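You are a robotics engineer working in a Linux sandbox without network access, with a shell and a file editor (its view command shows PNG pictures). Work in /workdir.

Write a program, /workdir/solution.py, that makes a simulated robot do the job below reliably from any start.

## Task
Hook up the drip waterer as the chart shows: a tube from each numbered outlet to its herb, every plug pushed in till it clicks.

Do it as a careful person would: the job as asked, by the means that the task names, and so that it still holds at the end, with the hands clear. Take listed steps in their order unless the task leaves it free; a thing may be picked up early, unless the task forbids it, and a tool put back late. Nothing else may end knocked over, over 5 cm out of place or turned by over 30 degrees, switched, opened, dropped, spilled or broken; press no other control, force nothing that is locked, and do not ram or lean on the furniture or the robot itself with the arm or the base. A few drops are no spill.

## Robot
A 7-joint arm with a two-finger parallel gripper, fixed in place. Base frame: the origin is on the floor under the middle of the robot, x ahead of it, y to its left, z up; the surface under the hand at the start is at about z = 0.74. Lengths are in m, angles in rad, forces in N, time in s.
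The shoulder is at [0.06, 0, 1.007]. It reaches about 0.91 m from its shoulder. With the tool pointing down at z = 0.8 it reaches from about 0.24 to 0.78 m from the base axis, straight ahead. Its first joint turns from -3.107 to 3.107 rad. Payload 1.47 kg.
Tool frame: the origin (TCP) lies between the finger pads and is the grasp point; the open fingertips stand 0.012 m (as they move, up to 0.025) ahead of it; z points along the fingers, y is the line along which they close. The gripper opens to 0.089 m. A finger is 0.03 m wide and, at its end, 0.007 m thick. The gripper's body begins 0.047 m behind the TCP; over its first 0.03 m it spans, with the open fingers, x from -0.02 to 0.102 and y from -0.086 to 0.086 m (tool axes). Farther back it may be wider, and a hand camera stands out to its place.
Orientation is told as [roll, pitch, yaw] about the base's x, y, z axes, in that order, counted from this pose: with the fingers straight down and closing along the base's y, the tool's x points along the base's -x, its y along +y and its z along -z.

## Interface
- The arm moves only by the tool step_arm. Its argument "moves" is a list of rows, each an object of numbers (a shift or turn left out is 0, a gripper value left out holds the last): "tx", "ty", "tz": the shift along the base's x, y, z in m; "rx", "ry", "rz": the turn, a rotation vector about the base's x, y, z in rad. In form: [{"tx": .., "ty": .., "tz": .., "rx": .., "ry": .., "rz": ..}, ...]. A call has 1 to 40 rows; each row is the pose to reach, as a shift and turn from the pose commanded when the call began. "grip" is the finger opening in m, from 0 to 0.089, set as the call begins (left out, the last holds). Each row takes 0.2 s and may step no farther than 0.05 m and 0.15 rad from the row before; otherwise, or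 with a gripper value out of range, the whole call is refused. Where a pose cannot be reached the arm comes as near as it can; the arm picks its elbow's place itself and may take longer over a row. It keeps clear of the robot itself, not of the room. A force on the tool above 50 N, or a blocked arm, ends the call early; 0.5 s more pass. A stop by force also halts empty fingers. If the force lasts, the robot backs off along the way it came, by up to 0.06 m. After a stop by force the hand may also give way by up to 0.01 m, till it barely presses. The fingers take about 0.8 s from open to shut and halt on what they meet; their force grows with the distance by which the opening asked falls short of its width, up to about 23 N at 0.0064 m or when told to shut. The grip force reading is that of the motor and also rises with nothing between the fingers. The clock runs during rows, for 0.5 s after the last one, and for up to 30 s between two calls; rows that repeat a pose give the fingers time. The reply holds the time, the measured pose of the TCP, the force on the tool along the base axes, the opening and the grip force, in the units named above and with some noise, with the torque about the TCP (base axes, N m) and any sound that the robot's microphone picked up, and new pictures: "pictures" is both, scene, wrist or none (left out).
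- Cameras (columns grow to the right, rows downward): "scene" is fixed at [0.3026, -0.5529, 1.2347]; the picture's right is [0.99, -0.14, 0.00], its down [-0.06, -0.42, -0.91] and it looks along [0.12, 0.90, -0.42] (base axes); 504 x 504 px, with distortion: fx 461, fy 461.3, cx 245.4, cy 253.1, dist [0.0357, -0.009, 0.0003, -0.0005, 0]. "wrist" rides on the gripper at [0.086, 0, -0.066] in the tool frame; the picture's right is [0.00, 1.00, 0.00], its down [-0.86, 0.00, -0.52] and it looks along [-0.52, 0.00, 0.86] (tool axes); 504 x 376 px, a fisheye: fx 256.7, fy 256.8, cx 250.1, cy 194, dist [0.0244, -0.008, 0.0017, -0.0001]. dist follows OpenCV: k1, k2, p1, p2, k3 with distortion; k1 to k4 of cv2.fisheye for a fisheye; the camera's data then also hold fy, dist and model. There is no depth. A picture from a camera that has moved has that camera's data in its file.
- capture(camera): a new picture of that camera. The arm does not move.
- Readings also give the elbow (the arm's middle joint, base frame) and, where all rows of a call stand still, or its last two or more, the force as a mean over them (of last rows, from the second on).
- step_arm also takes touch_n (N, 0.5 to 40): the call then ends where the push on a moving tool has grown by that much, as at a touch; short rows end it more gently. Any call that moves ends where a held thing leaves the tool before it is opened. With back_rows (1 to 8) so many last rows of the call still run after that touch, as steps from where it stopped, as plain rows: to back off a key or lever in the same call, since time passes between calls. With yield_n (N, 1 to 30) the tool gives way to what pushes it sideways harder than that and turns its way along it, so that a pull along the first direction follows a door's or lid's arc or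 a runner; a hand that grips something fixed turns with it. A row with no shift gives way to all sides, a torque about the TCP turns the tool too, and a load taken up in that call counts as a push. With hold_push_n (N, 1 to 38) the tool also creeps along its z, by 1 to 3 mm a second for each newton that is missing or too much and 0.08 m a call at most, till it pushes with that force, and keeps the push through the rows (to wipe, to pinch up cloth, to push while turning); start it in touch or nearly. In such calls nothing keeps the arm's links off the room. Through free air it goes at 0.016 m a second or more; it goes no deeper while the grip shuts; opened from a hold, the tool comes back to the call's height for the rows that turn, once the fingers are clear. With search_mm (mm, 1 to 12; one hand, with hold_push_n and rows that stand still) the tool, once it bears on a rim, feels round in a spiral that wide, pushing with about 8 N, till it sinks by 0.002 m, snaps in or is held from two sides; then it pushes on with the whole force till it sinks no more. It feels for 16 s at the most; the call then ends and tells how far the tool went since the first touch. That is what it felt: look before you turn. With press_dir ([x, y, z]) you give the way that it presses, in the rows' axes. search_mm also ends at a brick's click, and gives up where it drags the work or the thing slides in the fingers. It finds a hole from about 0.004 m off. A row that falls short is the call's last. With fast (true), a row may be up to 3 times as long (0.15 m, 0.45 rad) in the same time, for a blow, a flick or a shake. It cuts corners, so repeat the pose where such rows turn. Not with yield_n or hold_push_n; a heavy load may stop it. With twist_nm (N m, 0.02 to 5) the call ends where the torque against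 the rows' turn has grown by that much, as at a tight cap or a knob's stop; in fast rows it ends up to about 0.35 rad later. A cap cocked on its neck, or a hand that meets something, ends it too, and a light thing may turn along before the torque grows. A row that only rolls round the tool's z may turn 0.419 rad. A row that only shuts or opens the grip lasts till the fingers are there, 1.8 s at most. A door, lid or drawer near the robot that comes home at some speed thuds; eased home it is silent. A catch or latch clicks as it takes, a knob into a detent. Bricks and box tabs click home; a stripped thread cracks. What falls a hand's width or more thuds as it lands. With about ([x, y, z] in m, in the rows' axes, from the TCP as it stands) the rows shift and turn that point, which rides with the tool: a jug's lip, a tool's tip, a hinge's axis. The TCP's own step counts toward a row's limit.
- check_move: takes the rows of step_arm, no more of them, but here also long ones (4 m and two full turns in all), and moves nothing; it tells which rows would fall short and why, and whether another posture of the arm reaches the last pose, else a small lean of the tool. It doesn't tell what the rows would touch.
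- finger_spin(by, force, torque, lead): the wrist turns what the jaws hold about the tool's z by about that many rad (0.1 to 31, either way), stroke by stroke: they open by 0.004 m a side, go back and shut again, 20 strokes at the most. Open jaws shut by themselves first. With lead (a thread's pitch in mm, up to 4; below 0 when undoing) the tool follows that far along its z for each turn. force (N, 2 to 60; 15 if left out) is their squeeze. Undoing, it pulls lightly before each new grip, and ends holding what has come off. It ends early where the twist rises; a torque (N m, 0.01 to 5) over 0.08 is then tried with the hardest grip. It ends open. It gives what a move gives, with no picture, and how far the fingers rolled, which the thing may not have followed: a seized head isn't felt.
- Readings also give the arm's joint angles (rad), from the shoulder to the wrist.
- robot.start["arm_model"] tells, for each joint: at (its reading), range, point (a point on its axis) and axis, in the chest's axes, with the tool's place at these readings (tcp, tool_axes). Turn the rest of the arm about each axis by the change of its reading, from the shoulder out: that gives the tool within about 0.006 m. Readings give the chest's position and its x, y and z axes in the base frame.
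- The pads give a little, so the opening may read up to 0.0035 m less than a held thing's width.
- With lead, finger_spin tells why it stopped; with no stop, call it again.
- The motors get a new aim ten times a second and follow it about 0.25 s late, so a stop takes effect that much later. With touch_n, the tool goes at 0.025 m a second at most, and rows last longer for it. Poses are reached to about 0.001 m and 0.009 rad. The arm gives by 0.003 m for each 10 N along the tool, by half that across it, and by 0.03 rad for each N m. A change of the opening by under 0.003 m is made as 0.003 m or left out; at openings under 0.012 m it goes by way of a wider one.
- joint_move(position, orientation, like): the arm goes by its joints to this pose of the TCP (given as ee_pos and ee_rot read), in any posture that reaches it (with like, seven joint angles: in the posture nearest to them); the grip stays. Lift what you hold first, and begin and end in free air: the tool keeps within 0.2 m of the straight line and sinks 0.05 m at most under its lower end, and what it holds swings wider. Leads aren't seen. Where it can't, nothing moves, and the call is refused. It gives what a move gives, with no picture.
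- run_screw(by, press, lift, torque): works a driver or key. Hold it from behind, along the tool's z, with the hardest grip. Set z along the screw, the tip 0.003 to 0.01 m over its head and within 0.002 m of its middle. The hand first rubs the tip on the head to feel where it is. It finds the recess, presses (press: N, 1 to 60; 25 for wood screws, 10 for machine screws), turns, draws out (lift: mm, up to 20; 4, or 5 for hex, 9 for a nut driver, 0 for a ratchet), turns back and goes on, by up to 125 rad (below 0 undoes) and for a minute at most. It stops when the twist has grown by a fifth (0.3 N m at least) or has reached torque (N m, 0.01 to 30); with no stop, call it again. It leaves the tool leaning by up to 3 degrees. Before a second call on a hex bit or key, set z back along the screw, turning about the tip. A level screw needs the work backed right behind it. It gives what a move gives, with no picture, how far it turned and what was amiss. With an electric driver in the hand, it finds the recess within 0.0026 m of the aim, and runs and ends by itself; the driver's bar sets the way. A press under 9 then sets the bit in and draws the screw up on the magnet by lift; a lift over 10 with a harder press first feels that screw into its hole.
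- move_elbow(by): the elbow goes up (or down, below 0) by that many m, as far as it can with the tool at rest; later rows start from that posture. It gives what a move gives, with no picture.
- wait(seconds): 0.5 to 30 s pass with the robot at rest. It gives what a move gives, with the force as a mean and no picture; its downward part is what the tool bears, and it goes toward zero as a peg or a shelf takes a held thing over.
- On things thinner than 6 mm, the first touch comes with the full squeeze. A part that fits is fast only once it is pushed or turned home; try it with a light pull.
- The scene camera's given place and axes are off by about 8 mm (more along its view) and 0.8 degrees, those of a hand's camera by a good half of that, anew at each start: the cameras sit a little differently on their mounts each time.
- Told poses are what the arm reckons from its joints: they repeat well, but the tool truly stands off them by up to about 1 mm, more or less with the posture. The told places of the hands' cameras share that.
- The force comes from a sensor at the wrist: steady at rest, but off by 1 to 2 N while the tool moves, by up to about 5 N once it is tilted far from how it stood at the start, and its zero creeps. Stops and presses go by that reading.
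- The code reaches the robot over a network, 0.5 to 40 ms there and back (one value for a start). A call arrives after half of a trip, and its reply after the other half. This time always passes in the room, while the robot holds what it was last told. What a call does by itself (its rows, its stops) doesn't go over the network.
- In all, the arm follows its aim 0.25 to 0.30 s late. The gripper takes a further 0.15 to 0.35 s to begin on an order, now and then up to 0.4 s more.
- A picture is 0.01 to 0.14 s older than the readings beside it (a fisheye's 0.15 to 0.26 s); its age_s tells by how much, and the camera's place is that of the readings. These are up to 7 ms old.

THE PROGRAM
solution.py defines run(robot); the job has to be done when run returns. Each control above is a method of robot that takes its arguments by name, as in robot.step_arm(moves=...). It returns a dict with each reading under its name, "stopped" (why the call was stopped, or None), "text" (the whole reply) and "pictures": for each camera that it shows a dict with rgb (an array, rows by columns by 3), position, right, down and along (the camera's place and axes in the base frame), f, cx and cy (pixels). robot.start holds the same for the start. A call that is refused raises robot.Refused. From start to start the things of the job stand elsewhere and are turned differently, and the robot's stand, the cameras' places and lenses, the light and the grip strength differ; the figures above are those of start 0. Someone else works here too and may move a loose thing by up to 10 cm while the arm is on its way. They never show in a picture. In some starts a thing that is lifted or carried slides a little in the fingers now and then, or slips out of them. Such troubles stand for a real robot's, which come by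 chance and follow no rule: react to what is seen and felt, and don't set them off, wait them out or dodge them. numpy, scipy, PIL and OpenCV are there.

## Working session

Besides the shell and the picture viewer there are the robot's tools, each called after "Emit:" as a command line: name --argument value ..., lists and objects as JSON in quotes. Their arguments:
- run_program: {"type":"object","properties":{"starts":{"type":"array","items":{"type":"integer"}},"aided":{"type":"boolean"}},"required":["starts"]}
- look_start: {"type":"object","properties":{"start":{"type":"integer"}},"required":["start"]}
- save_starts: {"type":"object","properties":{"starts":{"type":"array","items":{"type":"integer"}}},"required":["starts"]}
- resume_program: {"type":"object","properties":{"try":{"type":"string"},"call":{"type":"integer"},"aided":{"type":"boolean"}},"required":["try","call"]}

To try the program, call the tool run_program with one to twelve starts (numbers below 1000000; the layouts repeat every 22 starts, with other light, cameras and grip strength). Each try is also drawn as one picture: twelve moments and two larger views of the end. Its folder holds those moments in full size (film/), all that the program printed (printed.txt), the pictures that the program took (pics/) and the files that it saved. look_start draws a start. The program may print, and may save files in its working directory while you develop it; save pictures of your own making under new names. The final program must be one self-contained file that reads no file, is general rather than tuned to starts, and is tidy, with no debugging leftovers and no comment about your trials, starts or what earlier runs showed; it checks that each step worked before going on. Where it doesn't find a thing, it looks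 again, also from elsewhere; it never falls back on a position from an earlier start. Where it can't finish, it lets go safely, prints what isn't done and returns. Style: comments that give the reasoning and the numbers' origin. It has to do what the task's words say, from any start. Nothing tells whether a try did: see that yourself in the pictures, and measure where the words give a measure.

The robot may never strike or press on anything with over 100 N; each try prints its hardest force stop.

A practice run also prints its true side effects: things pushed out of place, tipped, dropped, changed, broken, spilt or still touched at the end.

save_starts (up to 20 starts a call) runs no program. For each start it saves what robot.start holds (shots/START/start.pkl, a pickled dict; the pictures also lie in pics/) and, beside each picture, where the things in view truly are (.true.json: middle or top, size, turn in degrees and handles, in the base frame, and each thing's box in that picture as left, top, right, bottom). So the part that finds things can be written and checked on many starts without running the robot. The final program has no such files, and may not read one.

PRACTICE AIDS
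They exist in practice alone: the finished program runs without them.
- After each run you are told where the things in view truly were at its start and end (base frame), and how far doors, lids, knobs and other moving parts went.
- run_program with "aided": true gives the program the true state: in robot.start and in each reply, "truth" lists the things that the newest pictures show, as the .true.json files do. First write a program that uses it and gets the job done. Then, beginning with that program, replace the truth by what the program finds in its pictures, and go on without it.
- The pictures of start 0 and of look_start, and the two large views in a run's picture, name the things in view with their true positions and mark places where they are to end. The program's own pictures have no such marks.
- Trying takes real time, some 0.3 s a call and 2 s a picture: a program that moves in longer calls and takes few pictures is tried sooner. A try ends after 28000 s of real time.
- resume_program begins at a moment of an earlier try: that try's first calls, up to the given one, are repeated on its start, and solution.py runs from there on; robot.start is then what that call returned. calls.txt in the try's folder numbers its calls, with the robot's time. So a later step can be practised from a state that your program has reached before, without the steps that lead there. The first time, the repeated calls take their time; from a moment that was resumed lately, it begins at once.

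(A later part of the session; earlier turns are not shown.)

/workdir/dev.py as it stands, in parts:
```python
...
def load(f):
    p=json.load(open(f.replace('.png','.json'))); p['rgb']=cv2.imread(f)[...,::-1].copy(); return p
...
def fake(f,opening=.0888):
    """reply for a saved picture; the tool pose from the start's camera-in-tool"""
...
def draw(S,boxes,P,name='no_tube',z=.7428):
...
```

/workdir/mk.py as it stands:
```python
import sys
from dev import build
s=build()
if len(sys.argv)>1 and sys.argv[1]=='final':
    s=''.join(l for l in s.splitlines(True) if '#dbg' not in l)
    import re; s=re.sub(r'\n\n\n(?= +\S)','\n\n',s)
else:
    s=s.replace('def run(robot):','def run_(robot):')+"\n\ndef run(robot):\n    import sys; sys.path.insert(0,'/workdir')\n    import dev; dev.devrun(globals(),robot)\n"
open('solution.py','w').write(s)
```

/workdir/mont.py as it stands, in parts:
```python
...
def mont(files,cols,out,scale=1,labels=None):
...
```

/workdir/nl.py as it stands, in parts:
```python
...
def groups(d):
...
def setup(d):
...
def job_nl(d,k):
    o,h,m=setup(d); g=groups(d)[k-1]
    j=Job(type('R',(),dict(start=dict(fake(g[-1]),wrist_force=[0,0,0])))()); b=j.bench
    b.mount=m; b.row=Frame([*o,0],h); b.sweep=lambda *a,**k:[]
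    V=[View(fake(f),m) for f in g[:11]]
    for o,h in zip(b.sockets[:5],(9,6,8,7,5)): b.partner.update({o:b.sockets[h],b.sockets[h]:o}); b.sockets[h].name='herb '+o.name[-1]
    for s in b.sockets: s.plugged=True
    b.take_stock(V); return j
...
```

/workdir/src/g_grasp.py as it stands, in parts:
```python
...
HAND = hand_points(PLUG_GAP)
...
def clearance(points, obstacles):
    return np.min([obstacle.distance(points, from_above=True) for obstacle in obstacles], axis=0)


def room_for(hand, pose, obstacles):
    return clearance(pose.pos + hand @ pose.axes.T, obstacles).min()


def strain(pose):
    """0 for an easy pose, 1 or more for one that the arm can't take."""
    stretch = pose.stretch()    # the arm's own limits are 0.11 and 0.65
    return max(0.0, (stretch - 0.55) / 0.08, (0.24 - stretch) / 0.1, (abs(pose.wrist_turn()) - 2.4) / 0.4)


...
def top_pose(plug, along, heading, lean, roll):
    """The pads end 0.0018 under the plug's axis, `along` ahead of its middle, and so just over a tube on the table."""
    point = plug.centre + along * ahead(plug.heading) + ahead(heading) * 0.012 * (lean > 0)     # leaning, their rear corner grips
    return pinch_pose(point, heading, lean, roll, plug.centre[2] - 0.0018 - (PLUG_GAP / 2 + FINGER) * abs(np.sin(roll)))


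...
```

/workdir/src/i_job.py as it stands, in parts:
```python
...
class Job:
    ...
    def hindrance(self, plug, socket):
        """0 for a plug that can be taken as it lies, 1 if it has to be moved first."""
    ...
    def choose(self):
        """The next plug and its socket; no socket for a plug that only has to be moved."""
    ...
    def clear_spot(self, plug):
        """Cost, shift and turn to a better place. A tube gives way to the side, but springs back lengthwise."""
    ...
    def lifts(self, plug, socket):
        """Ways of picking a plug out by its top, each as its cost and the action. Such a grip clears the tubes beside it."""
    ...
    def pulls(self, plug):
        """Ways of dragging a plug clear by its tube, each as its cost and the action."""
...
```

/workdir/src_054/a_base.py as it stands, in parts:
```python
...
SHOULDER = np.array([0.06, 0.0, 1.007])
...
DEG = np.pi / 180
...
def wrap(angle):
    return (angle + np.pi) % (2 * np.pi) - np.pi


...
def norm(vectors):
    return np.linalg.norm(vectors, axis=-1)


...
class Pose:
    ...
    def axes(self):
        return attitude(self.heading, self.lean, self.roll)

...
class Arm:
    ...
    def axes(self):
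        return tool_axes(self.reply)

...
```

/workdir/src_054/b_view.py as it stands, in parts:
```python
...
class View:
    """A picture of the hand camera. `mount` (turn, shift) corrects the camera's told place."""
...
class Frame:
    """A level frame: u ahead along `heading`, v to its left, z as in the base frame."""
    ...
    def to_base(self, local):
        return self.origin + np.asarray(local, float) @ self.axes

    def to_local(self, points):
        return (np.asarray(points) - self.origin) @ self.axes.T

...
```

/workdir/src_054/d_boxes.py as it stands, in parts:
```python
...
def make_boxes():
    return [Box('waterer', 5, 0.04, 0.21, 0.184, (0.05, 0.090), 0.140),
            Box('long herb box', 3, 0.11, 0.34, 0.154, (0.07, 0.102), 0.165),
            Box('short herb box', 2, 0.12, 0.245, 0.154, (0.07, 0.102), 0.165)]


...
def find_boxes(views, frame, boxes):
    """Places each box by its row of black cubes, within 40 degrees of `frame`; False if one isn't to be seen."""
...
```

View /workdir/v/a.png

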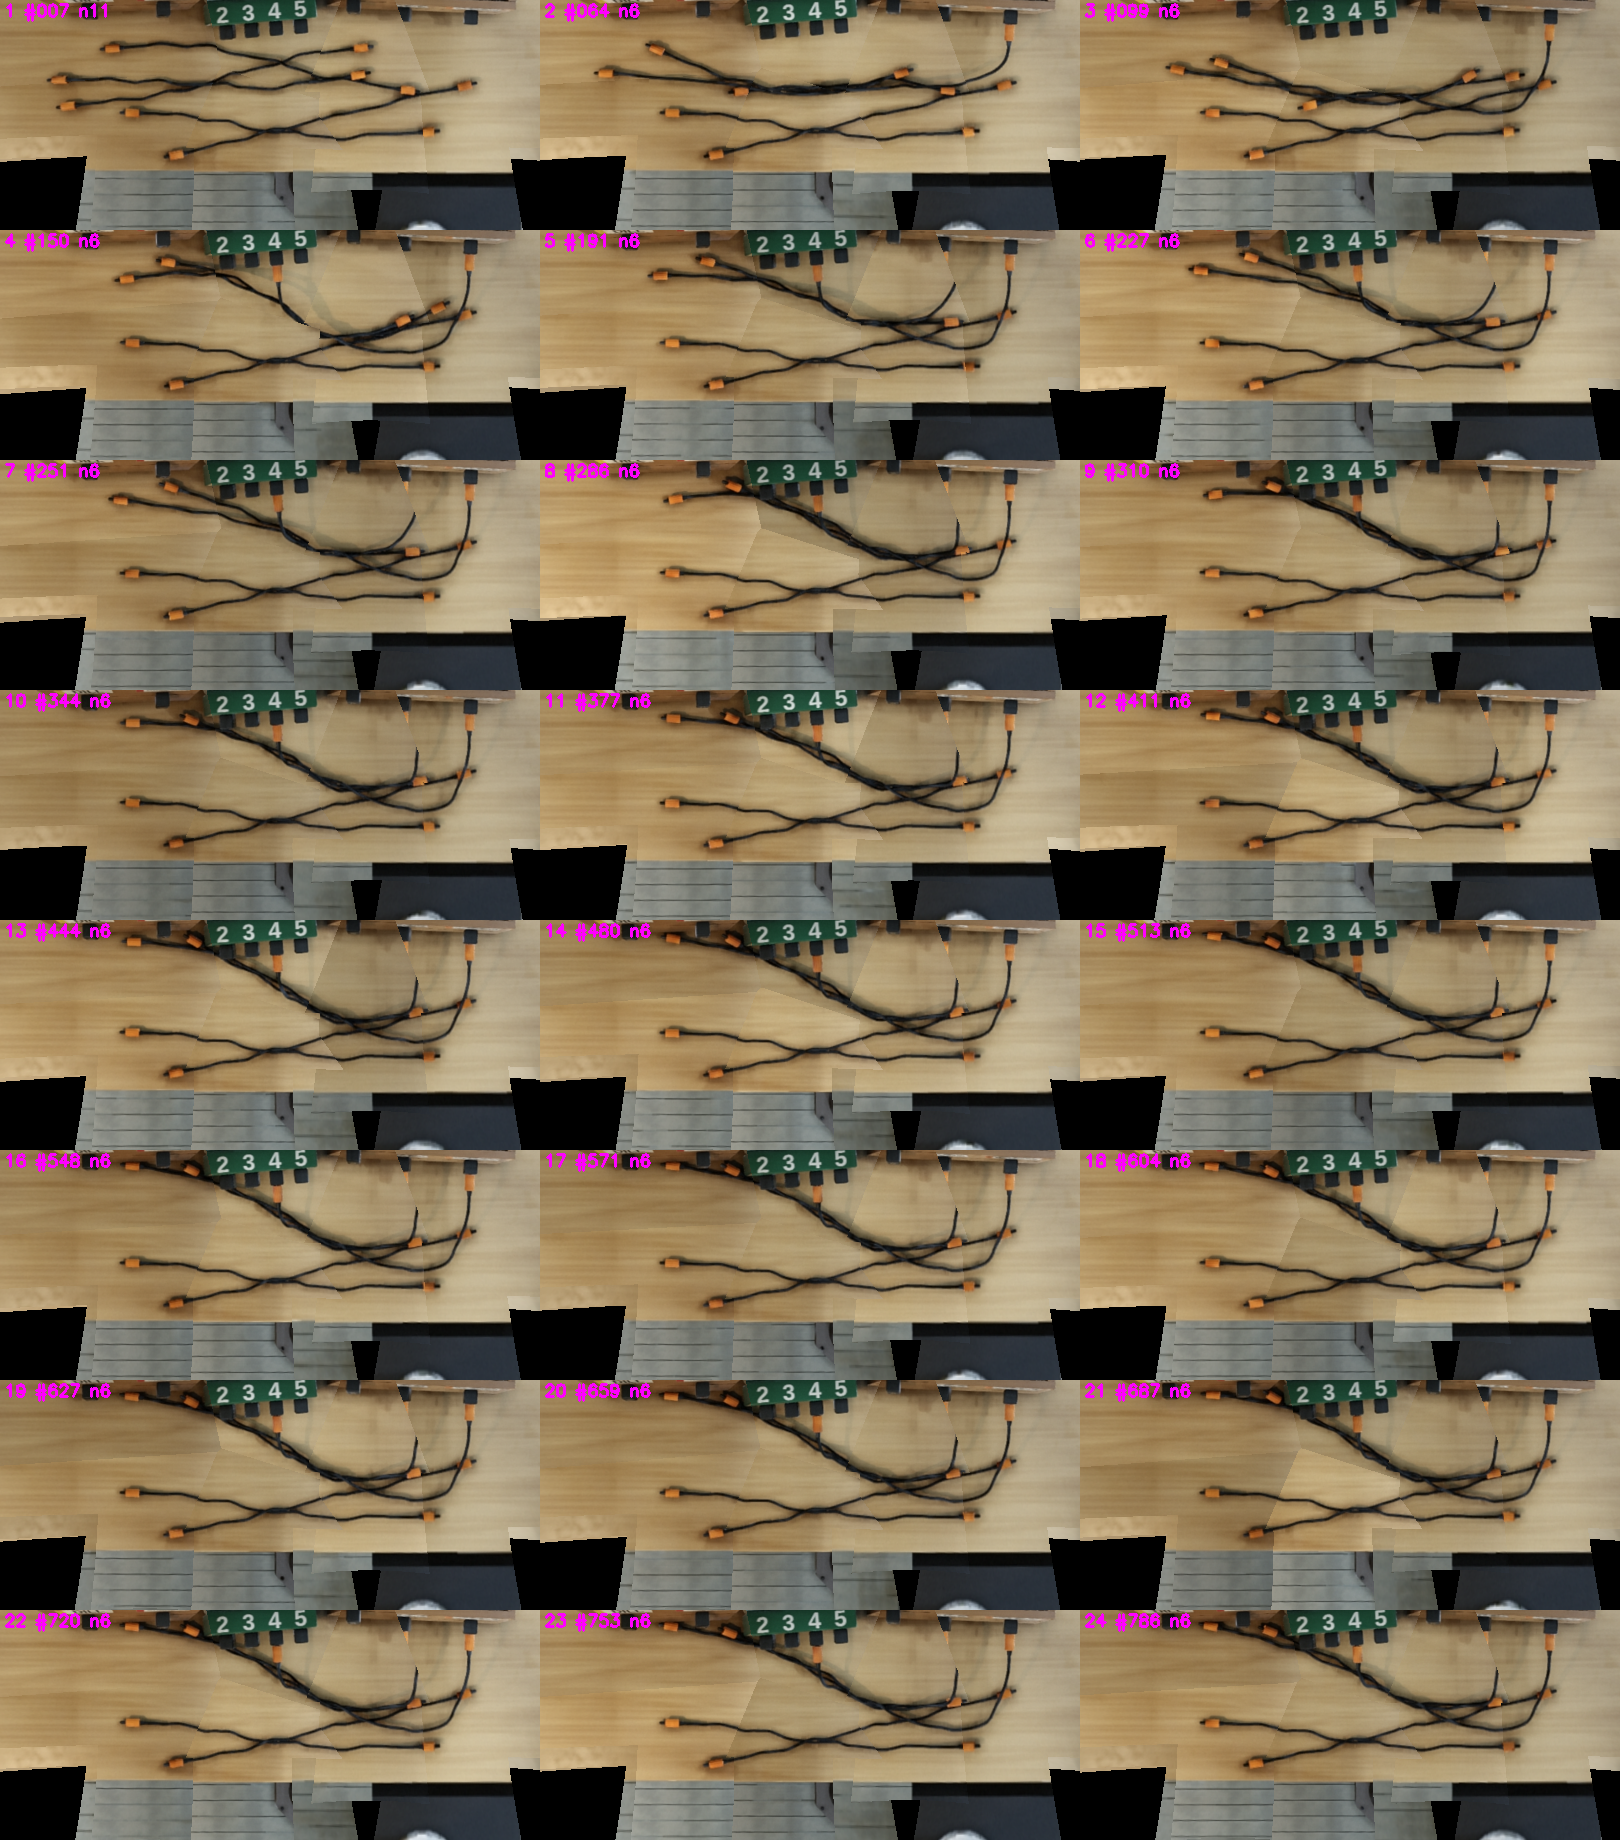

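```bash
cd /workdir; python - <<'E'
import json
for s in [70,71,72,73,74,75,76,81,83,87]:
    j=json.load(open(f'/workdir/shots/{s}/pics/000_scene.true.json'))
    L=j['things'] if 'things' in j else j
    print(s,[(t['name'][:5],t['centre'][:2],t['yaw']) for t in L if 'box' in t['name'] or 'waterer' in t['name']], len(L))
print(j.keys())
E
cat ev.py
```

```text
70 [('long ', [0.683, -0.064], -92.0)] 16
71 [] 15
72 [('drip ', [0.572, 0.303], -90.0)] 16
73 [] 15
74 [] 15
75 [('long ', [0.001, -0.513], -173.0)] 16
76 [] 15
81 [('drip ', [0.612, 0.412], -91.0)] 16
83 [] 15
87 [] 15
dict_keys(['time_s', 'things'])
"""python ev.py 051 : box movement and setbacks of dev runs"""
from off import *
import glob,sys
for d in sorted(glob.glob(f'runs/{sys.argv[1]}_*')):
    n=len(glob.glob(d+'/state*.pkl')); S=[state(d,k,globals()) for k in range(1,n+1)]
    mid=lambda b:b.frame.to_base([b.depth/2+0.005,0,0])
    print(d[5:],n,'stocks; moved mm/deg',[(round(float(norm(mid(a)-mid(b)))*1000),round(wrap(b.frame.heading-a.frame.heading)/DEG)) for a,b in zip(S[0]['boxes'],S[-1]['boxes'])])
    for k in range(1,n):
        for i,(a,b) in enumerate(zip(S[k-1]['boxes'],S[k]['boxes'])):
            m=a.frame.axes@(mid(b)-mid(a))*1000; t=wrap(b.frame.heading-a.frame.heading)/DEG
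            if norm(m)>8 or abs(t)>4: print('      step',k,a.name,m[:2].round(0),round(t,1))
    for l in open(d+'/log.txt'):
        if l.startswith('stock'): k=l.split()[1]
        if l.startswith(('SETBACK','ratchet','hooked','haul','by tube')): print('   ',k,l.strip()[:120])
```

```bash
cd /workdir; cat off.py | head -60; cat > chk.py <<'E'
"""python chk.py 054 : box movement between the first and the last sweep of runs without logs"""
from nl import *
for d in sorted(glob.glob(f'runs/{sys.argv[1]}_*')):
    d=d[5:]; o,h,m=setup(d); G=groups(d); out=[]
    for g in (G[0],G[-1]):
        b=make_boxes(); ok=find_boxes([View(fake(f),m) for f in g[:6]],Frame([*o,0],h),b); out.append(b if ok else None)
    mid=lambda b:b.frame.to_base([b.depth/2+0.005,0,0])
    if None in out: print(d,'not found',[x is None for x in out]); continue
    print(d,len(G),'sweeps',[(a.name[:5],round(float(norm(mid(a)-mid(b)))*1000),round(wrap(b.frame.heading-a.frame.heading)/DEG)) for a,b in zip(*out)],flush=True)
E
timeout 550 python chk.py 054
```

```text
from dev import *
core(globals()); say=lambda *a:print('   ',*a); keep=lambda *a:None
np.set_printoptions(precision=3,suppress=True,linewidth=200)
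_R={}
def rep(d):
    if d not in _R:
        _R.clear(); out=[]; f=open(f'runs/{d}/replies.pkl','rb')
        while True:
            try: out.append(pickle.load(f))
            except Exception: break
        _R[d]=out
    return _R[d]
def reply(d,n):
    r=dict(rep(d)[n][2]); r['pictures']={c:dict(p,rgb=cv2.imdecode(p['rgb'],1)[...,::-1].copy()) for c,p in r['pictures'].items()}; return r
def job_at(d,k):
    s=state(f'runs/{d}',k,globals()); j=Job(type('R',(),dict(start=reply(d,s['calls'][-1])))()); b=j.bench
    b.mount,b.boxes,b.row,b.partner,b.plugs=s['mount'],s['boxes'],s['row'],s['partner'],s['plugs']; b.old=s['old']; b.calls=s['calls']
    if not b.partner:
        for o,h in zip(b.sockets[:5],(9,6,8,7,5)): b.partner.update({o:b.sockets[h],b.sockets[h]:o}); b.sockets[h].name='herb '+o.name[-1]
    b.survey=Survey([View(reply(d,n),b.mount) for n in s['calls']],b.row)
    b.outline_table()
    return j
def before_line(d,text):
    "call numbers of the last picture before each log line that begins so, with the stock number"
    out=[];n=k=0
    for l in open(f'runs/{d}/log.txt'):
        if l.startswith('  #') and ' PIC ' in l: n=int(l.split()[0][1:])
        if l.startswith('stock'): k=int(l.split()[1])
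        if l.startswith(text): out.append((n,k))
    return out
def bgr(v): return np.clip(v.rgb[...,::-1],0,255).astype(np.uint8)
def grey(a): return cv2.cvtColor(np.clip(a*255,0,255).astype(np.uint8),cv2.COLOR_GRAY2BGR)
054_start70 15 sweeps [('water', 1, 0), ('long ', 0, 0), ('short', 3, 1)]
054_start71 20 sweeps [('water', 2, 0), ('long ', 1, 0), ('short', 1, 0)]
054_start72 45 sweeps [('water', 1, 0), ('long ', 1, 0), ('short', 2, 1)]
054_start73 13 sweeps [('water', 2, 0), ('long ', 1, 0), ('short', 2, 0)]
054_start74 12 sweeps [('water', 1, 0), ('long ', 0, 0), ('short', 1, 0)]
054_start75 17 sweeps [('water', 1, 1), ('long ', 1, 0), ('short', 1, 0)]
054_start76 12 sweeps [('water', 1, 0), ('long ', 1, 0), ('short', 2, 0)]
054_start81 12 sweeps [('water', 2, 0), ('long ', 2, 0), ('short', 3, 0)]
054_start83 60 sweeps [('water', 0, 0), ('long ', 1, 0), ('short', 1, 0)]
054_start87 14 sweeps [('water', 1, 0), ('long ', 1, 0), ('short', 0, 0)]
```

```bash
cd /workdir; head -c 1500 runs/054_start83/calls.txt; echo; sed -n '150,260p' runs/054_start83/calls.txt | cut -c1-170; cat rs2.py; cat t19.py
```

```text
1 3.8 s step_arm
2 4.6 s step_arm
3 6.8 s joint_move
4 8.7 s step_arm
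5 11.5 s step_arm
6 14.4 s step_arm
7 16.0 s step_arm
8 18.0 s step_arm
9 20.1 s step_arm
10 22.6 s step_arm
11 24.4 s step_arm
12 38.2 s step_arm
13 40.4 s joint_move
14 42.6 s step_arm
15 47.1 s step_arm
16 49.3 s step_arm
17 51.9 s step_arm
18 54.1 s step_arm
19 66.3 s step_arm
20 67.4 s step_arm
21 69.3 s joint_move
22 74.1 s step_arm
23 75.5 s step_arm
24 77.3 s step_arm
25 79.1 s step_arm
26 81.7 s step_arm
27 82.8 s step_arm
28 100.0 s step_arm
29 102.9 s step_arm
30 105.1 s step_arm
31 109.7 s step_arm
32 112.0 s step_arm
33 119.4 s step_arm
34 126.7 s step_arm
35 134.0 s step_arm
36 141.4 s step_arm
37 148.7 s step_arm
38 156.1 s step_arm
39 157.0 s step_arm
40 158.1 s step_arm
41 159.3 s step_arm
42 160.4 s step_arm
43 161.6 s step_arm
44 162.7 s step_arm
45 163.9 s step_arm
46 167.4 s wait
47 168.7 s step_arm
48 170.9 s step_arm
49 172.9 s step_arm
50 175.1 s step_arm
51 177.1 s step_arm
52 178.6 s step_arm
53 188.4 s step_arm
54 192.0 s joint_move
55 196.3 s step_arm
56 197.7 s step_arm
57 199.5 s step_arm
58 201.2 s step_arm
59 203.4 s step_arm
60 204.5 s step_arm
61 206.1 s step_arm
62 209.3 s step_arm
63 210.4 s step_arm
64 211.8 s step_arm
65 212.9 s step_arm
66 215.1 s step_arm
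67 216.0 s step_arm
68 217.2 s step_arm
69 218.4 s step_arm
70 219.5 s step_arm
71 220.7 s step_arm
72 221.8 s step_arm
73 223.0 s step_arm
74 224.1 s step_arm
75 225.3 s step_arm
76 228.8 s wait
77 232.7 s step_arm

150 487.4 s step_arm
151 488.5 s step_arm
152 489.7 s step_arm
153 490.8 s step_arm
154 492.0 s step_arm
155 495.5 s wait
156 497.0 s step_arm
157 499.2 s step_arm
158 501.2 s step_arm
159 503.4 s step_arm
160 505.3 s step_arm
161 506.9 s step_arm
162 515.9 s step_arm
163 519.4 s joint_move
164 523.0 s step_arm
165 524.8 s step_arm
166 526.5 s step_arm
167 528.7 s step_arm
168 529.9 s step_arm
169 531.4 s step_arm
170 533.0 s step_arm
171 534.1 s step_arm
172 536.8 s step_arm
173 538.9 s step_arm
174 540.2 s step_arm
175 541.8 s step_arm
176 542.7 s step_arm
177 543.5 s step_arm
178 545.1 s step_arm
179 546.2 s step_arm
180 547.3 s step_arm
181 548.9 s step_arm
182 550.0 s step_arm
183 551.2 s step_arm
184 552.3 s step_arm
185 553.5 s step_arm
186 554.6 s step_arm
187 555.7 s step_arm
188 556.9 s step_arm
189 560.4 s wait
190 563.1 s step_arm
191 565.5 s step_arm
192 567.5 s step_arm
193 569.7 s step_arm
194 571.7 s step_arm
195 573.2 s step_arm
196 583.3 s step_arm
197 586.9 s joint_move
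198 590.4 s step_arm
199 592.2 s step_arm
200 594.0 s step_arm
201 596.7 s step_arm
202 597.8 s step_arm
203 599.3 s step_arm
204 600.4 s step_arm
205 601.6 s step_arm
206 602.7 s step_arm
207 603.9 s step_arm
208 605.0 s step_arm
209 606.1 s step_arm
210 607.3 s step_arm
211 610.8 s wait
212 613.5 s step_arm
213 615.9 s step_arm
214 617.9 s step_arm
215 620.1 s step_arm
216 622.1 s step_arm
217 623.6 s step_arm
218 632.5 s step_arm
219 636.1 s joint_move
220 640.0 s step_arm
221 641.8 s step_arm
222 643.6 s step_arm
223 645.7 s step_arm
224 646.9 s step_arm
225 647.6 s step_arm
226 649.2 s step_arm
227 650.3 s step_arm
228 653.0 s step_arm
229 654.3 s step_arm
230 655.7 s step_arm
231 659.1 s step_arm
232 660.1 s step_arm
233 661.6 s step_arm
234 663.6 s step_arm
235 664.8 s step_arm
236 665.9 s step_arm
237 667.0 s step_arm
238 668.2 s step_arm
239 669.3 s step_arm
240 670.5 s step_arm
241 671.6 s step_arm
242 675.1 s wait
243 676.1 s step_arm
244 677.5 s joint_move
245 680.9 s step_arm
246 682.6 s step_arm
247 684.6 s step_arm
248 686.8 s step_arm
249 688.8 s step_arm
250 690.4 s step_arm
251 699.7 s step_arm
252 703.3 s joint_move
253 706.9 s step_arm
254 708.7 s step_arm
255 710.4 s step_arm
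256 713.0 s step_arm
257 718.5 s step_arm
258 719.7 s step_arm
259 720.8 s step_arm
260 722.4 s step_arm
"""python rs2.py run 'code' : dev solution that studies the bench, takes seated plugs as clicked, and runs the code"""
import sys,subprocess
import nl
o,h,m=nl.setup(sys.argv[1])
subprocess.run(['python','mk.py'])
open('solution.py','a').write('''

def run(robot):
    import sys; sys.path.insert(0,'/workdir')
    import dev
    def fn(robot):
        job=Job(robot); b=bench=job.bench; arm=job.arm
        b.mount=np.array(%s)
        b.row=Frame([%f,%f,0],%f); views=b.sweep(b.SWEEP)
        for s in b.sockets: s.plugged=True
        for o,h in zip(b.sockets[:5],(9,6,8,7,5)): b.partner.update({o:b.sockets[h],b.sockets[h]:o}); b.sockets[h].name='herb '+o.name[-1]
        b.take_stock(views)
        def cycles(n):
            for _ in range(n):
                try: job.advance()
                except Setback as e: say('SETBACK',e)
                job.let_go(); b.take_stock()
                if not b.open_links(): say('DONE'); break
%s
    dev.devrun(globals(),robot,fn)
'''%(m.tolist(),*o,h,''.join('        '+l+'\n' for l in sys.argv[2].split('\n'))))
from off import *
import time,sys
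outs=[];L=[]
for a in sys.argv[1:]:
    d,k=a.split(':'); k=int(k)
    j=job_at(d,k); b=j.bench; t=time.time(); was=b.plugs; frames=[x.frame for x in b.boxes]
    V=b.survey.views; b.plugs=b.old or []; b.sweep=lambda *a,**k:[]
    b.take_stock(V); t1=time.time()-t
    print(d,k,'t %.1f'%t1,'box',[round(float(norm(x.frame.origin-f.origin))*1000,1) for x,f in zip(b.boxes,frames)],'plug',max(round(float(min(norm(p.centre-q.centre) for q in was))*1000,1) for p in b.plugs if not p.hidden),[(round(p.cost),round(min(999,sorted(p.regret.values())[1]))) for i,p in enumerate(b.plugs) if p.mate in b.plugs[i:]])
    f=f'v/t{len(outs)}.png'; cv2.imwrite(f,draw(b.survey,b.boxes,b.plugs)); outs.append(f); L.append(a)
    p,s=j.choose(); print('   next',s and s.name,b.row.to_local(p.centre),s and j.hindrance(p,s))
    o=sorted([*j.lifts(p,s),*j.pulls(p)],key=lambda o:o[0])
    print('   ',[(round(float(c),1),('top',round(a.args[1].lean/DEG),round(a.args[1].roll/DEG),a.args[3] is not None) if len(a.args)==4 else (int(np.argmin(norm(p.tube-a.args[1]))),(b.row.axes@a.args[4])[:2].round(2).tolist())) for c,a in o[:4]],'t %.1f'%(time.time()-t-t1))
mont(outs,2,'v/a.png',1,L)
```

```bash
cd /workdir; python seq.py 054_start83 42 60
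```

```text
60
```

View /workdir/v/a.png

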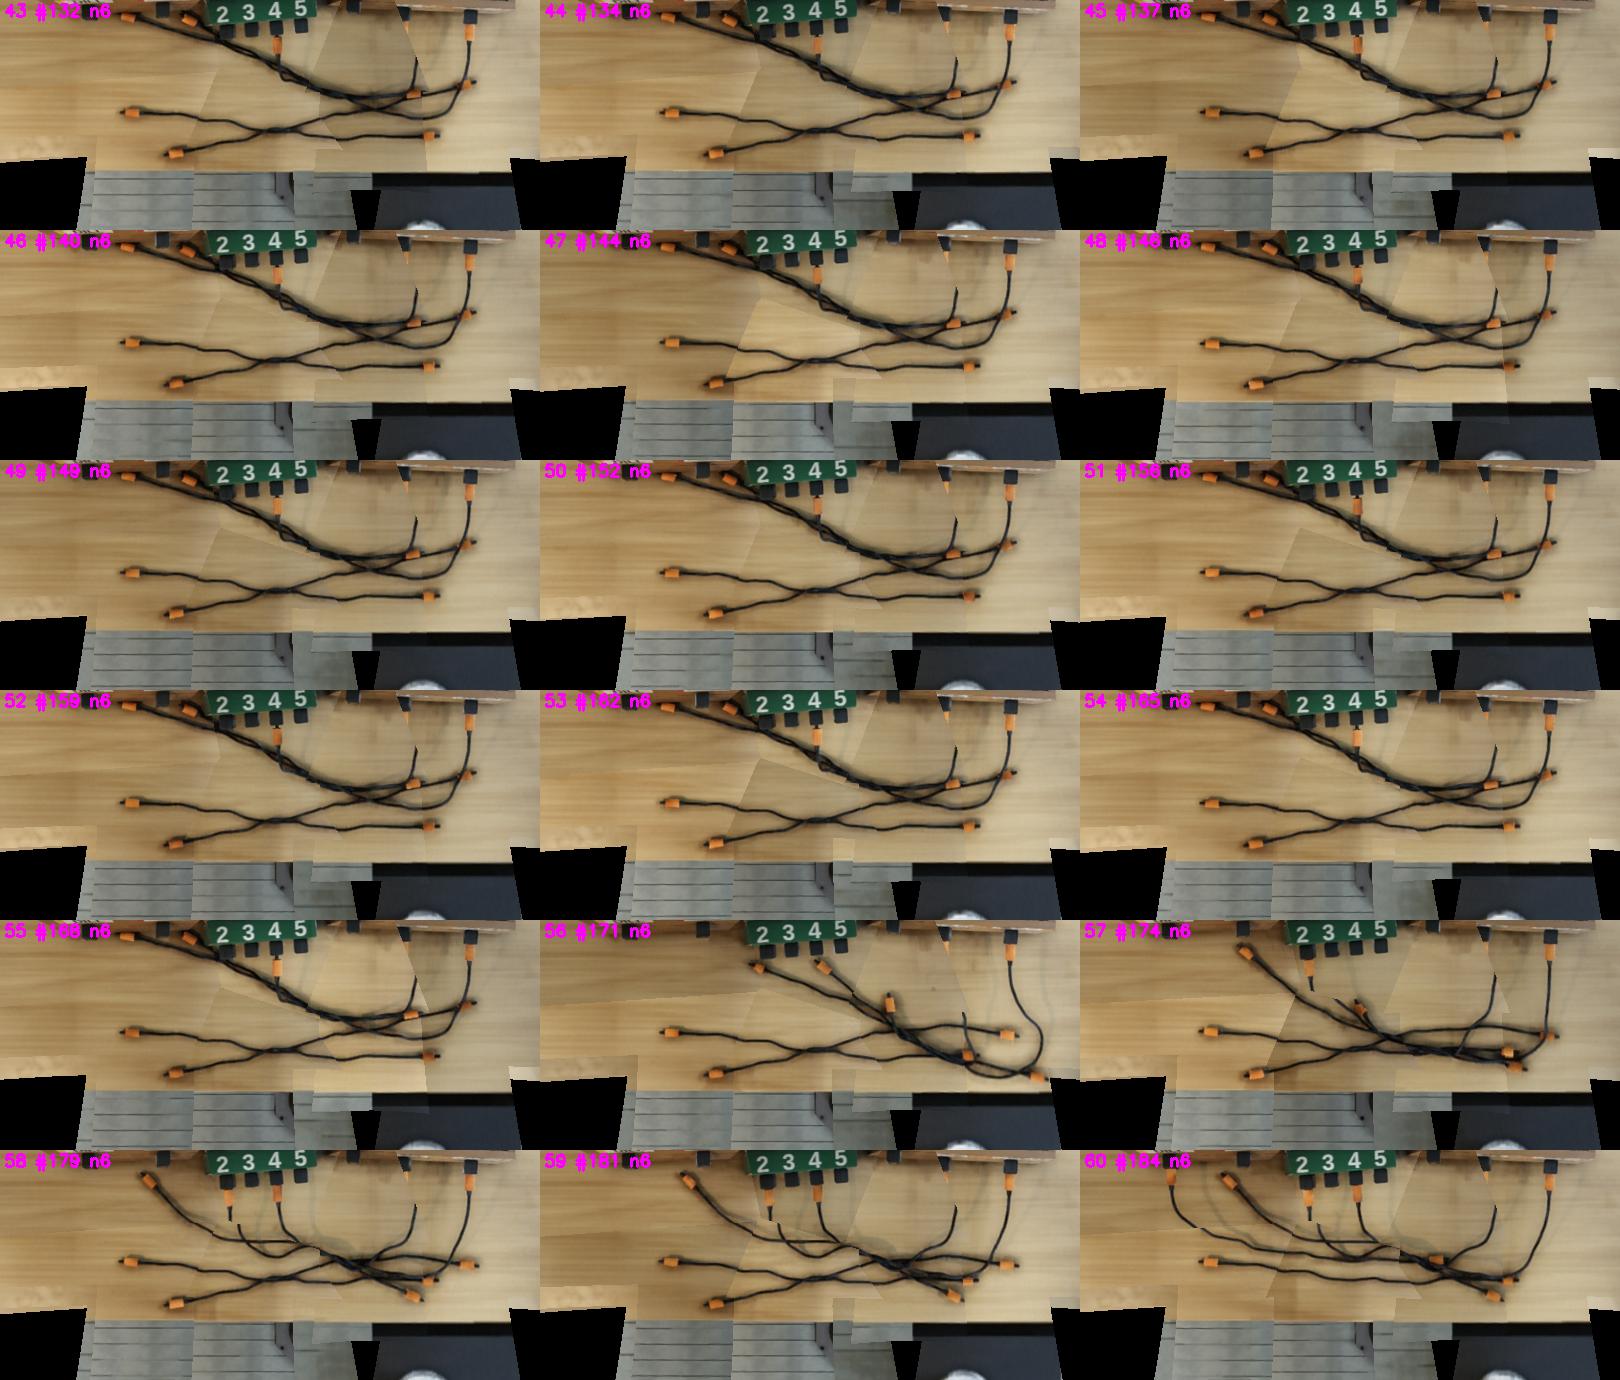

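```bash
cd /workdir; cat > t50.py <<'E'
"""python t50.py run k1 k2.. : choice and options at sweeps of a run without logs"""
from nl import *
import time
d=sys.argv[1]; outs=[];L=[]
for k in sys.argv[2:]:
    j=job_nl(d,int(k)); b=j.bench
    print(k,[(round(p.cost),round(min(999,p.margin))) for i,p in enumerate(b.plugs) if p.mate in b.plugs[i:]],'hidden',[b.row.to_local(p.centre) for p in b.plugs if p.hidden])
    f=f'v/t{len(outs)}.png'; cv2.imwrite(f,draw(b.survey,b.boxes,b.plugs)); outs.append(f); L.append(k)
    p,s=j.choose(); print('   next',s and s.name,b.row.to_local(p.centre),round(wrap(p.heading-b.row.heading)/DEG),'hindr',s and j.hindrance(p,s),'aim',b.row.axes@p.aim,'clear',clearance(p.centre,b.obstacles).round(3),'reach',norm((p.centre-SHOULDER)[:2]).round(3))
    o=sorted([*j.lifts(p,s),*j.pulls(p)],key=lambda o:o[0])
    print('   ',[(round(float(c),1),('top',round(a.args[1].lean/DEG),round(a.args[1].roll/DEG),a.args[3] is not None,(b.row.axes@j.clear_spot(p)[1])[:2].round(2).tolist()) if len(a.args)==4 else (int(np.argmin(norm(p.tube-a.args[1]))),(b.row.axes@a.args[4])[:2].round(2).tolist())) for c,a in o[:6]],flush=True)
mont(outs,2,'v/b.png',1,L)
E
python t50.py 054_start83 5 6 7 8 9 12
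```

```text
5 [(49, 86), (38, 35), (27, 122), (36, 86), (28, 35)] hidden []
   next outlet 2 [0.01  0.182 0.748] 73 hindr 1.0 aim [0. 0. 0.] clear 0.02 reach 0.67
    [(5.6, (29, [-0.12, -0.02])), (5.8, (36, [-0.12, -0.08])), (7.9, (40, [0.06, -0.04])), (7.9, (50, [0.06, -0.02])), (inf, ('top', 0, 0, True, [-0.08, 0.02])), (inf, ('top', 0, 0, False, [-0.08, 0.02]))]
6 [(53, 46), (42, 30), (29, 109), (33, 46), (26, 30)] hidden []
   next outlet 2 [0.017 0.175 0.748] 74 hindr 1.0 aim [0. 0. 0.] clear 0.017 reach 0.67
    [(5.9, (35, [-0.12, -0.08])), (7.4, (41, [0.02, -0.04])), (9.0, (51, [0.04, -0.02])), (9.9, (52, [-0.0, -0.04])), (inf, ('top', 0, 0, True, [-0.09, 0.03])), (inf, ('top', 0, 0, False, [-0.09, 0.03]))]
7 [(46, 46), (41, 32), (31, 111), (36, 46), (27, 32)] hidden []
   next outlet 2 [0.018 0.176 0.748] 72 hindr 1.0 aim [0. 0. 0.] clear 0.016 reach 0.671
    [(7.0, (39, [-0.04, -0.02])), (7.6, (36, [0.04, -0.04])), (9.1, (50, [0.06, -0.02])), (9.9, (53, [-0.0, -0.04])), (inf, ('top', 0, 0, True, [-0.09, 0.03])), (inf, ('top', 0, 0, False, [-0.09, 0.03]))]
8 [(54, 85), (47, 25), (35, 75), (35, 75), (33, 25)] hidden []
   next outlet 2 [0.018 0.132 0.753] 66 hindr 1.0 aim [0. 0. 0.] clear 0.026 reach 0.638
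    [(5.4, (28, [-0.14, 0.0])), (7.5, (37, [-0.1, -0.04])), (8.3, (38, [-0.08, -0.02])), (8.6, (46, [0.08, 0.02])), (14.7, (53, [-0.2, 0.04])), (inf, ('top', 0, 0, True, [-0.07, 0.03]))]
9 [(52, 101), (43, 22), (36, 109), (33, 109), (35, 22)] hidden []
   next outlet 2 [0.018 0.133 0.752] 67 hindr 1.0 aim [0. 0. 0.] clear 0.026 reach 0.639
    [(5.6, (24, [-0.1, 0.04])), (7.3, (37, [-0.08, -0.02])), (8.1, (38, [-0.08, -0.04])), (11.4, (45, [-0.04, -0.12])), (14.7, (53, [-0.18, 0.04])), (inf, ('top', 0, 0, True, [-0.07, 0.03]))]
12 [(52, 82), (46, 19), (35, 82), (32, 104), (32, 19)] hidden []
   next outlet 2 [0.016 0.135 0.751] 64 hindr 1.0 aim [0. 0. 0.] clear 0.028 reach 0.639
    [(5.3, (25, [-0.1, 0.04])), (6.8, (37, [-0.08, -0.02])), (7.5, (38, [-0.08, -0.04])), (9.5, (46, [0.08, 0.02])), (14.2, (57, [-0.1, 0.04])), (inf, ('top', 0, 0, True, [-0.07, 0.03]))]
```

View /workdir/v/b.png

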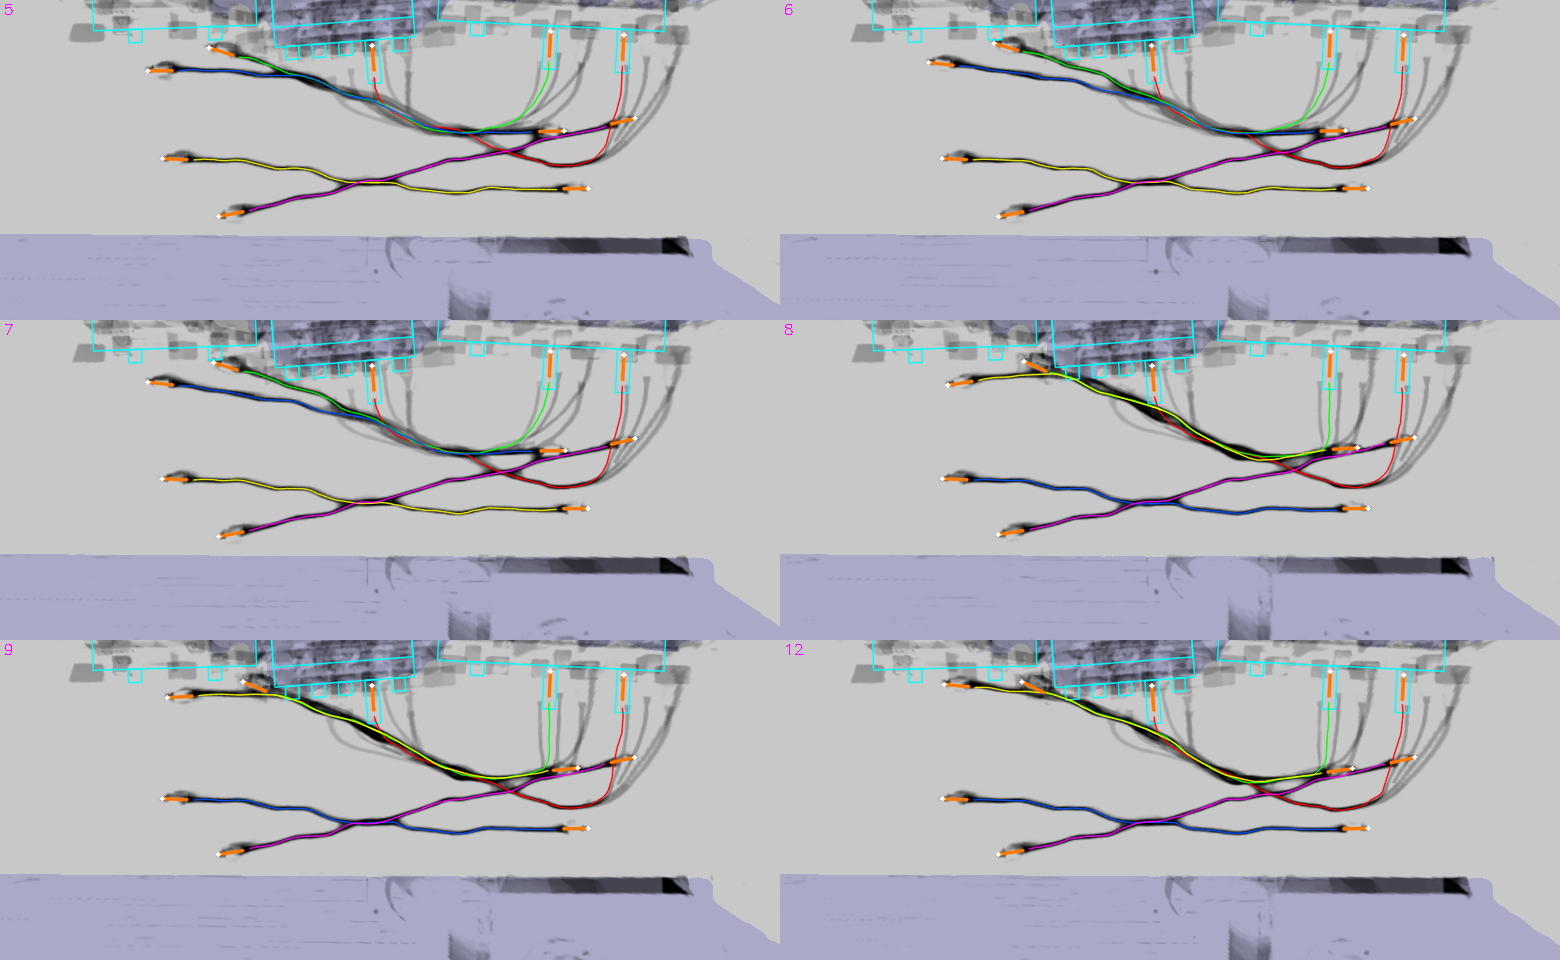

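```bash
cd /workdir; cat > t51.py <<'E'
from nl import *
d=sys.argv[1]
for k in sys.argv[2:]:
    j=job_nl(d,int(k)); b=j.bench; p,s=j.choose()
    pickle.dump(dict(plugs=b.plugs,boxes=b.boxes,row=b.row,obstacles=b.obstacles,p=p),open(f'v/s83_{k}.pkl','wb')) if False else None
    print(k,b.row.to_local(p.centre),round(wrap(p.heading-b.row.heading)/DEG),round(p.pitch/DEG))
    for turned in (0,1):
      for roll in (12,18,24,30,36):
        row=[]
        for lean in (0,15,25,40):
            best=[]
            for yaw in (0,-20,20):
                r=max(room_for(HAND,q,b.obstacles) if strain(q)<1 else -1 for q in [top_pose(p,0.0,wrap(p.heading+np.pi*turned+yaw*DEG),lean*DEG,sg*roll*DEG) for sg in (1,-1)])
                best.append(round(r*1000))
            row.append(best)
        print('  turned',turned,'roll',roll,row)
E
python t51.py 054_start83 5 7 8 12 30; python seq.py 054_start72 9 45
```

```text
5 [0.01  0.182 0.748] 73 0
  turned 0 roll 12 [[0, 0, 0], [0, 0, 0], [0, 0, 0], [0, 0, 0]]
  turned 0 roll 18 [[0, 0, 0], [0, 0, 0], [0, 0, 1], [0, 0, 0]]
  turned 0 roll 24 [[0, 0, 2], [0, 0, 4], [0, 0, 5], [3, 0, 0]]
  turned 0 roll 30 [[0, 0, 4], [0, 0, 5], [2, 0, 6], [5, 0, 0]]
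  turned 0 roll 36 [[0, 0, 4], [1, 0, 6], [4, 0, 6], [6, 2, 2]]
  turned 1 roll 12 [[0, -1000, 0], [-1000, -1000, 0], [-1000, -1000, -1000], [-1000, -1000, -1000]]
  turned 1 roll 18 [[0, -1000, 0], [0, -1000, 0], [-1000, -1000, 0], [-1000, -1000, -1000]]
  turned 1 roll 24 [[0, -1000, 2], [0, -1000, 2], [-1000, -1000, 2], [-1000, -1000, -1000]]
  turned 1 roll 30 [[0, -1000, 4], [7, -1000, 4], [-1000, -1000, 4], [-1000, -1000, -1000]]
  turned 1 roll 36 [[0, -1000, 4], [7, -1000, 4], [-1000, -1000, 4], [-1000, -1000, -1000]]
7 [0.018 0.176 0.748] 72 2
  turned 0 roll 12 [[0, 0, 0], [0, 0, 0], [0, 0, 0], [0, 0, 0]]
  turned 0 roll 18 [[0, 0, 0], [0, 0, 0], [0, 0, 0], [0, 0, 0]]
  turned 0 roll 24 [[0, 0, 0], [0, 0, 0], [0, 0, 0], [0, 0, 0]]
  turned 0 roll 30 [[0, 0, 0], [0, 0, 0], [0, 0, 0], [0, 0, 0]]
  turned 0 roll 36 [[0, 0, 0], [0, 0, 0], [0, 0, 2], [0, 0, 0]]
  turned 1 roll 12 [[0, -1000, 0], [-1000, -1000, 0], [-1000, -1000, -1000], [-1000, -1000, -1000]]
  turned 1 roll 18 [[0, -1000, 0], [0, -1000, 0], [-1000, -1000, 0], [-1000, -1000, -1000]]
  turned 1 roll 24 [[0, -1000, 0], [0, -1000, 1], [-1000, -1000, 0], [-1000, -1000, -1000]]
  turned 1 roll 30 [[0, -1000, 0], [5, -1000, 2], [-1000, -1000, 1], [-1000, -1000, -1000]]
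  turned 1 roll 36 [[0, -1000, 0], [6, -1000, 6], [-1000, -1000, 5], [-1000, -1000, -1000]]
8 [0.018 0.132 0.753] 66 -14
  turned 0 roll 12 [[0, 0, 0], [0, 0, 0], [0, 0, 0], [0, 0, 0]]
  turned 0 roll 18 [[0, 0, 0], [0, 0, 0], [0, 0, 0], [0, 0, 0]]
  turned 0 roll 24 [[0, 0, 2], [0, 1, 0], [0, 0, 0], [0, 0, 0]]
  turned 0 roll 30 [[5, 0, 7], [5, 5, 1], [0, 2, 0], [0, 3, 0]]
  turned 0 roll 36 [[5, 0, 9], [11, 6, 2], [4, 9, 0], [0, 11, 0]]
  turned 1 roll 12 [[0, -1000, 0], [0, -1000, 0], [-1000, -1000, 0], [-1000, -1000, -1000]]
  turned 1 roll 18 [[0, -1000, 0], [0, -1000, 0], [-1000, -1000, 0], [-1000, -1000, -1000]]
  turned 1 roll 24 [[0, -1000, 2], [-1000, -1000, 0], [-1000, -1000, 0], [-1000, -1000, -1000]]
  turned 1 roll 30 [[0, -1000, 7], [-1000, -1000, 0], [-1000, -1000, 0], [-1000, -1000, -1000]]
  turned 1 roll 36 [[-1000, -1000, 9], [-1000, -1000, 0], [-1000, -1000, 0], [-1000, -1000, -1000]]
12 [0.016 0.135 0.751] 64 -6
  turned 0 roll 12 [[0, 0, 0], [0, 0, 0], [0, 0, 0], [0, 0, 0]]
  turned 0 roll 18 [[0, 0, 0], [0, 0, 0], [0, 0, 0], [0, 0, 0]]
  turned 0 roll 24 [[0, 0, 1], [2, 3, 0], [0, 0, 0], [0, 0, 0]]
  turned 0 roll 30 [[4, 0, 7], [6, 3, 0], [3, 5, 0], [0, 7, 0]]
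  turned 0 roll 36 [[8, 0, 10], [13, 3, 4], [5, 10, 1], [1, 13, 0]]
  turned 1 roll 12 [[-1000, -1000, 0], [-1000, -1000, 0], [-1000, -1000, 0], [-1000, -1000, -1000]]
  turned 1 roll 18 [[-1000, -1000, 0], [-1000, -1000, 0], [-1000, -1000, 0], [-1000, -1000, -1000]]
  turned 1 roll 24 [[-1000, -1000, 1], [-1000, -1000, 0], [-1000, -1000, 1], [-1000, -1000, -1000]]
  turned 1 roll 30 [[-1000, -1000, 7], [-1000, -1000, 0], [-1000, -1000, 2], [-1000, -1000, -1000]]
  turned 1 roll 36 [[-1000, -1000, 10], [-1000, -1000, 0], [-1000, -1000, 2], [-1000, -1000, -1000]]
30 [0.027 0.139 0.752] 65 -20
  turned 0 roll 12 [[0, 0, 0], [0, 0, 0], [0, 0, 0], [0, 0, 0]]
  turned 0 roll 18 [[0, 0, 0], [0, 0, 0], [0, 0, 0], [0, 0, 0]]
  turned 0 roll 24 [[0, 0, 0], [0, 0, 0], [0, 0, 0], [0, 0, 0]]
  turned 0 roll 30 [[0, 0, 1], [1, 0, 0], [0, 0, 0], [0, 0, 0]]
  turned 0 roll 36 [[2, 0, 5], [3, 0, 1], [3, 0, 0], [0, 4, 0]]
  turned 1 roll 12 [[0, -1000, 0], [-1000, -1000, 0], [-1000, -1000, -1000], [-1000, -1000, -1000]]
  turned 1 roll 18 [[0, -1000, 0], [-1000, -1000, 0], [-1000, -1000, 0], [-1000, -1000, -1000]]
  turned 1 roll 24 [[0, -1000, 0], [-1000, -1000, 0], [-1000, -1000, 0], [-1000, -1000, -1000]]
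  turned 1 roll 30 [[-1000, -1000, 1], [-1000, -1000, 3], [-1000, -1000, 0], [-1000, -1000, -1000]]
  turned 1 roll 36 [[-1000, -1000, 5], [-1000, -1000, 4], [-1000, -1000, 5], [-1000, -1000, -1000]]
45
```

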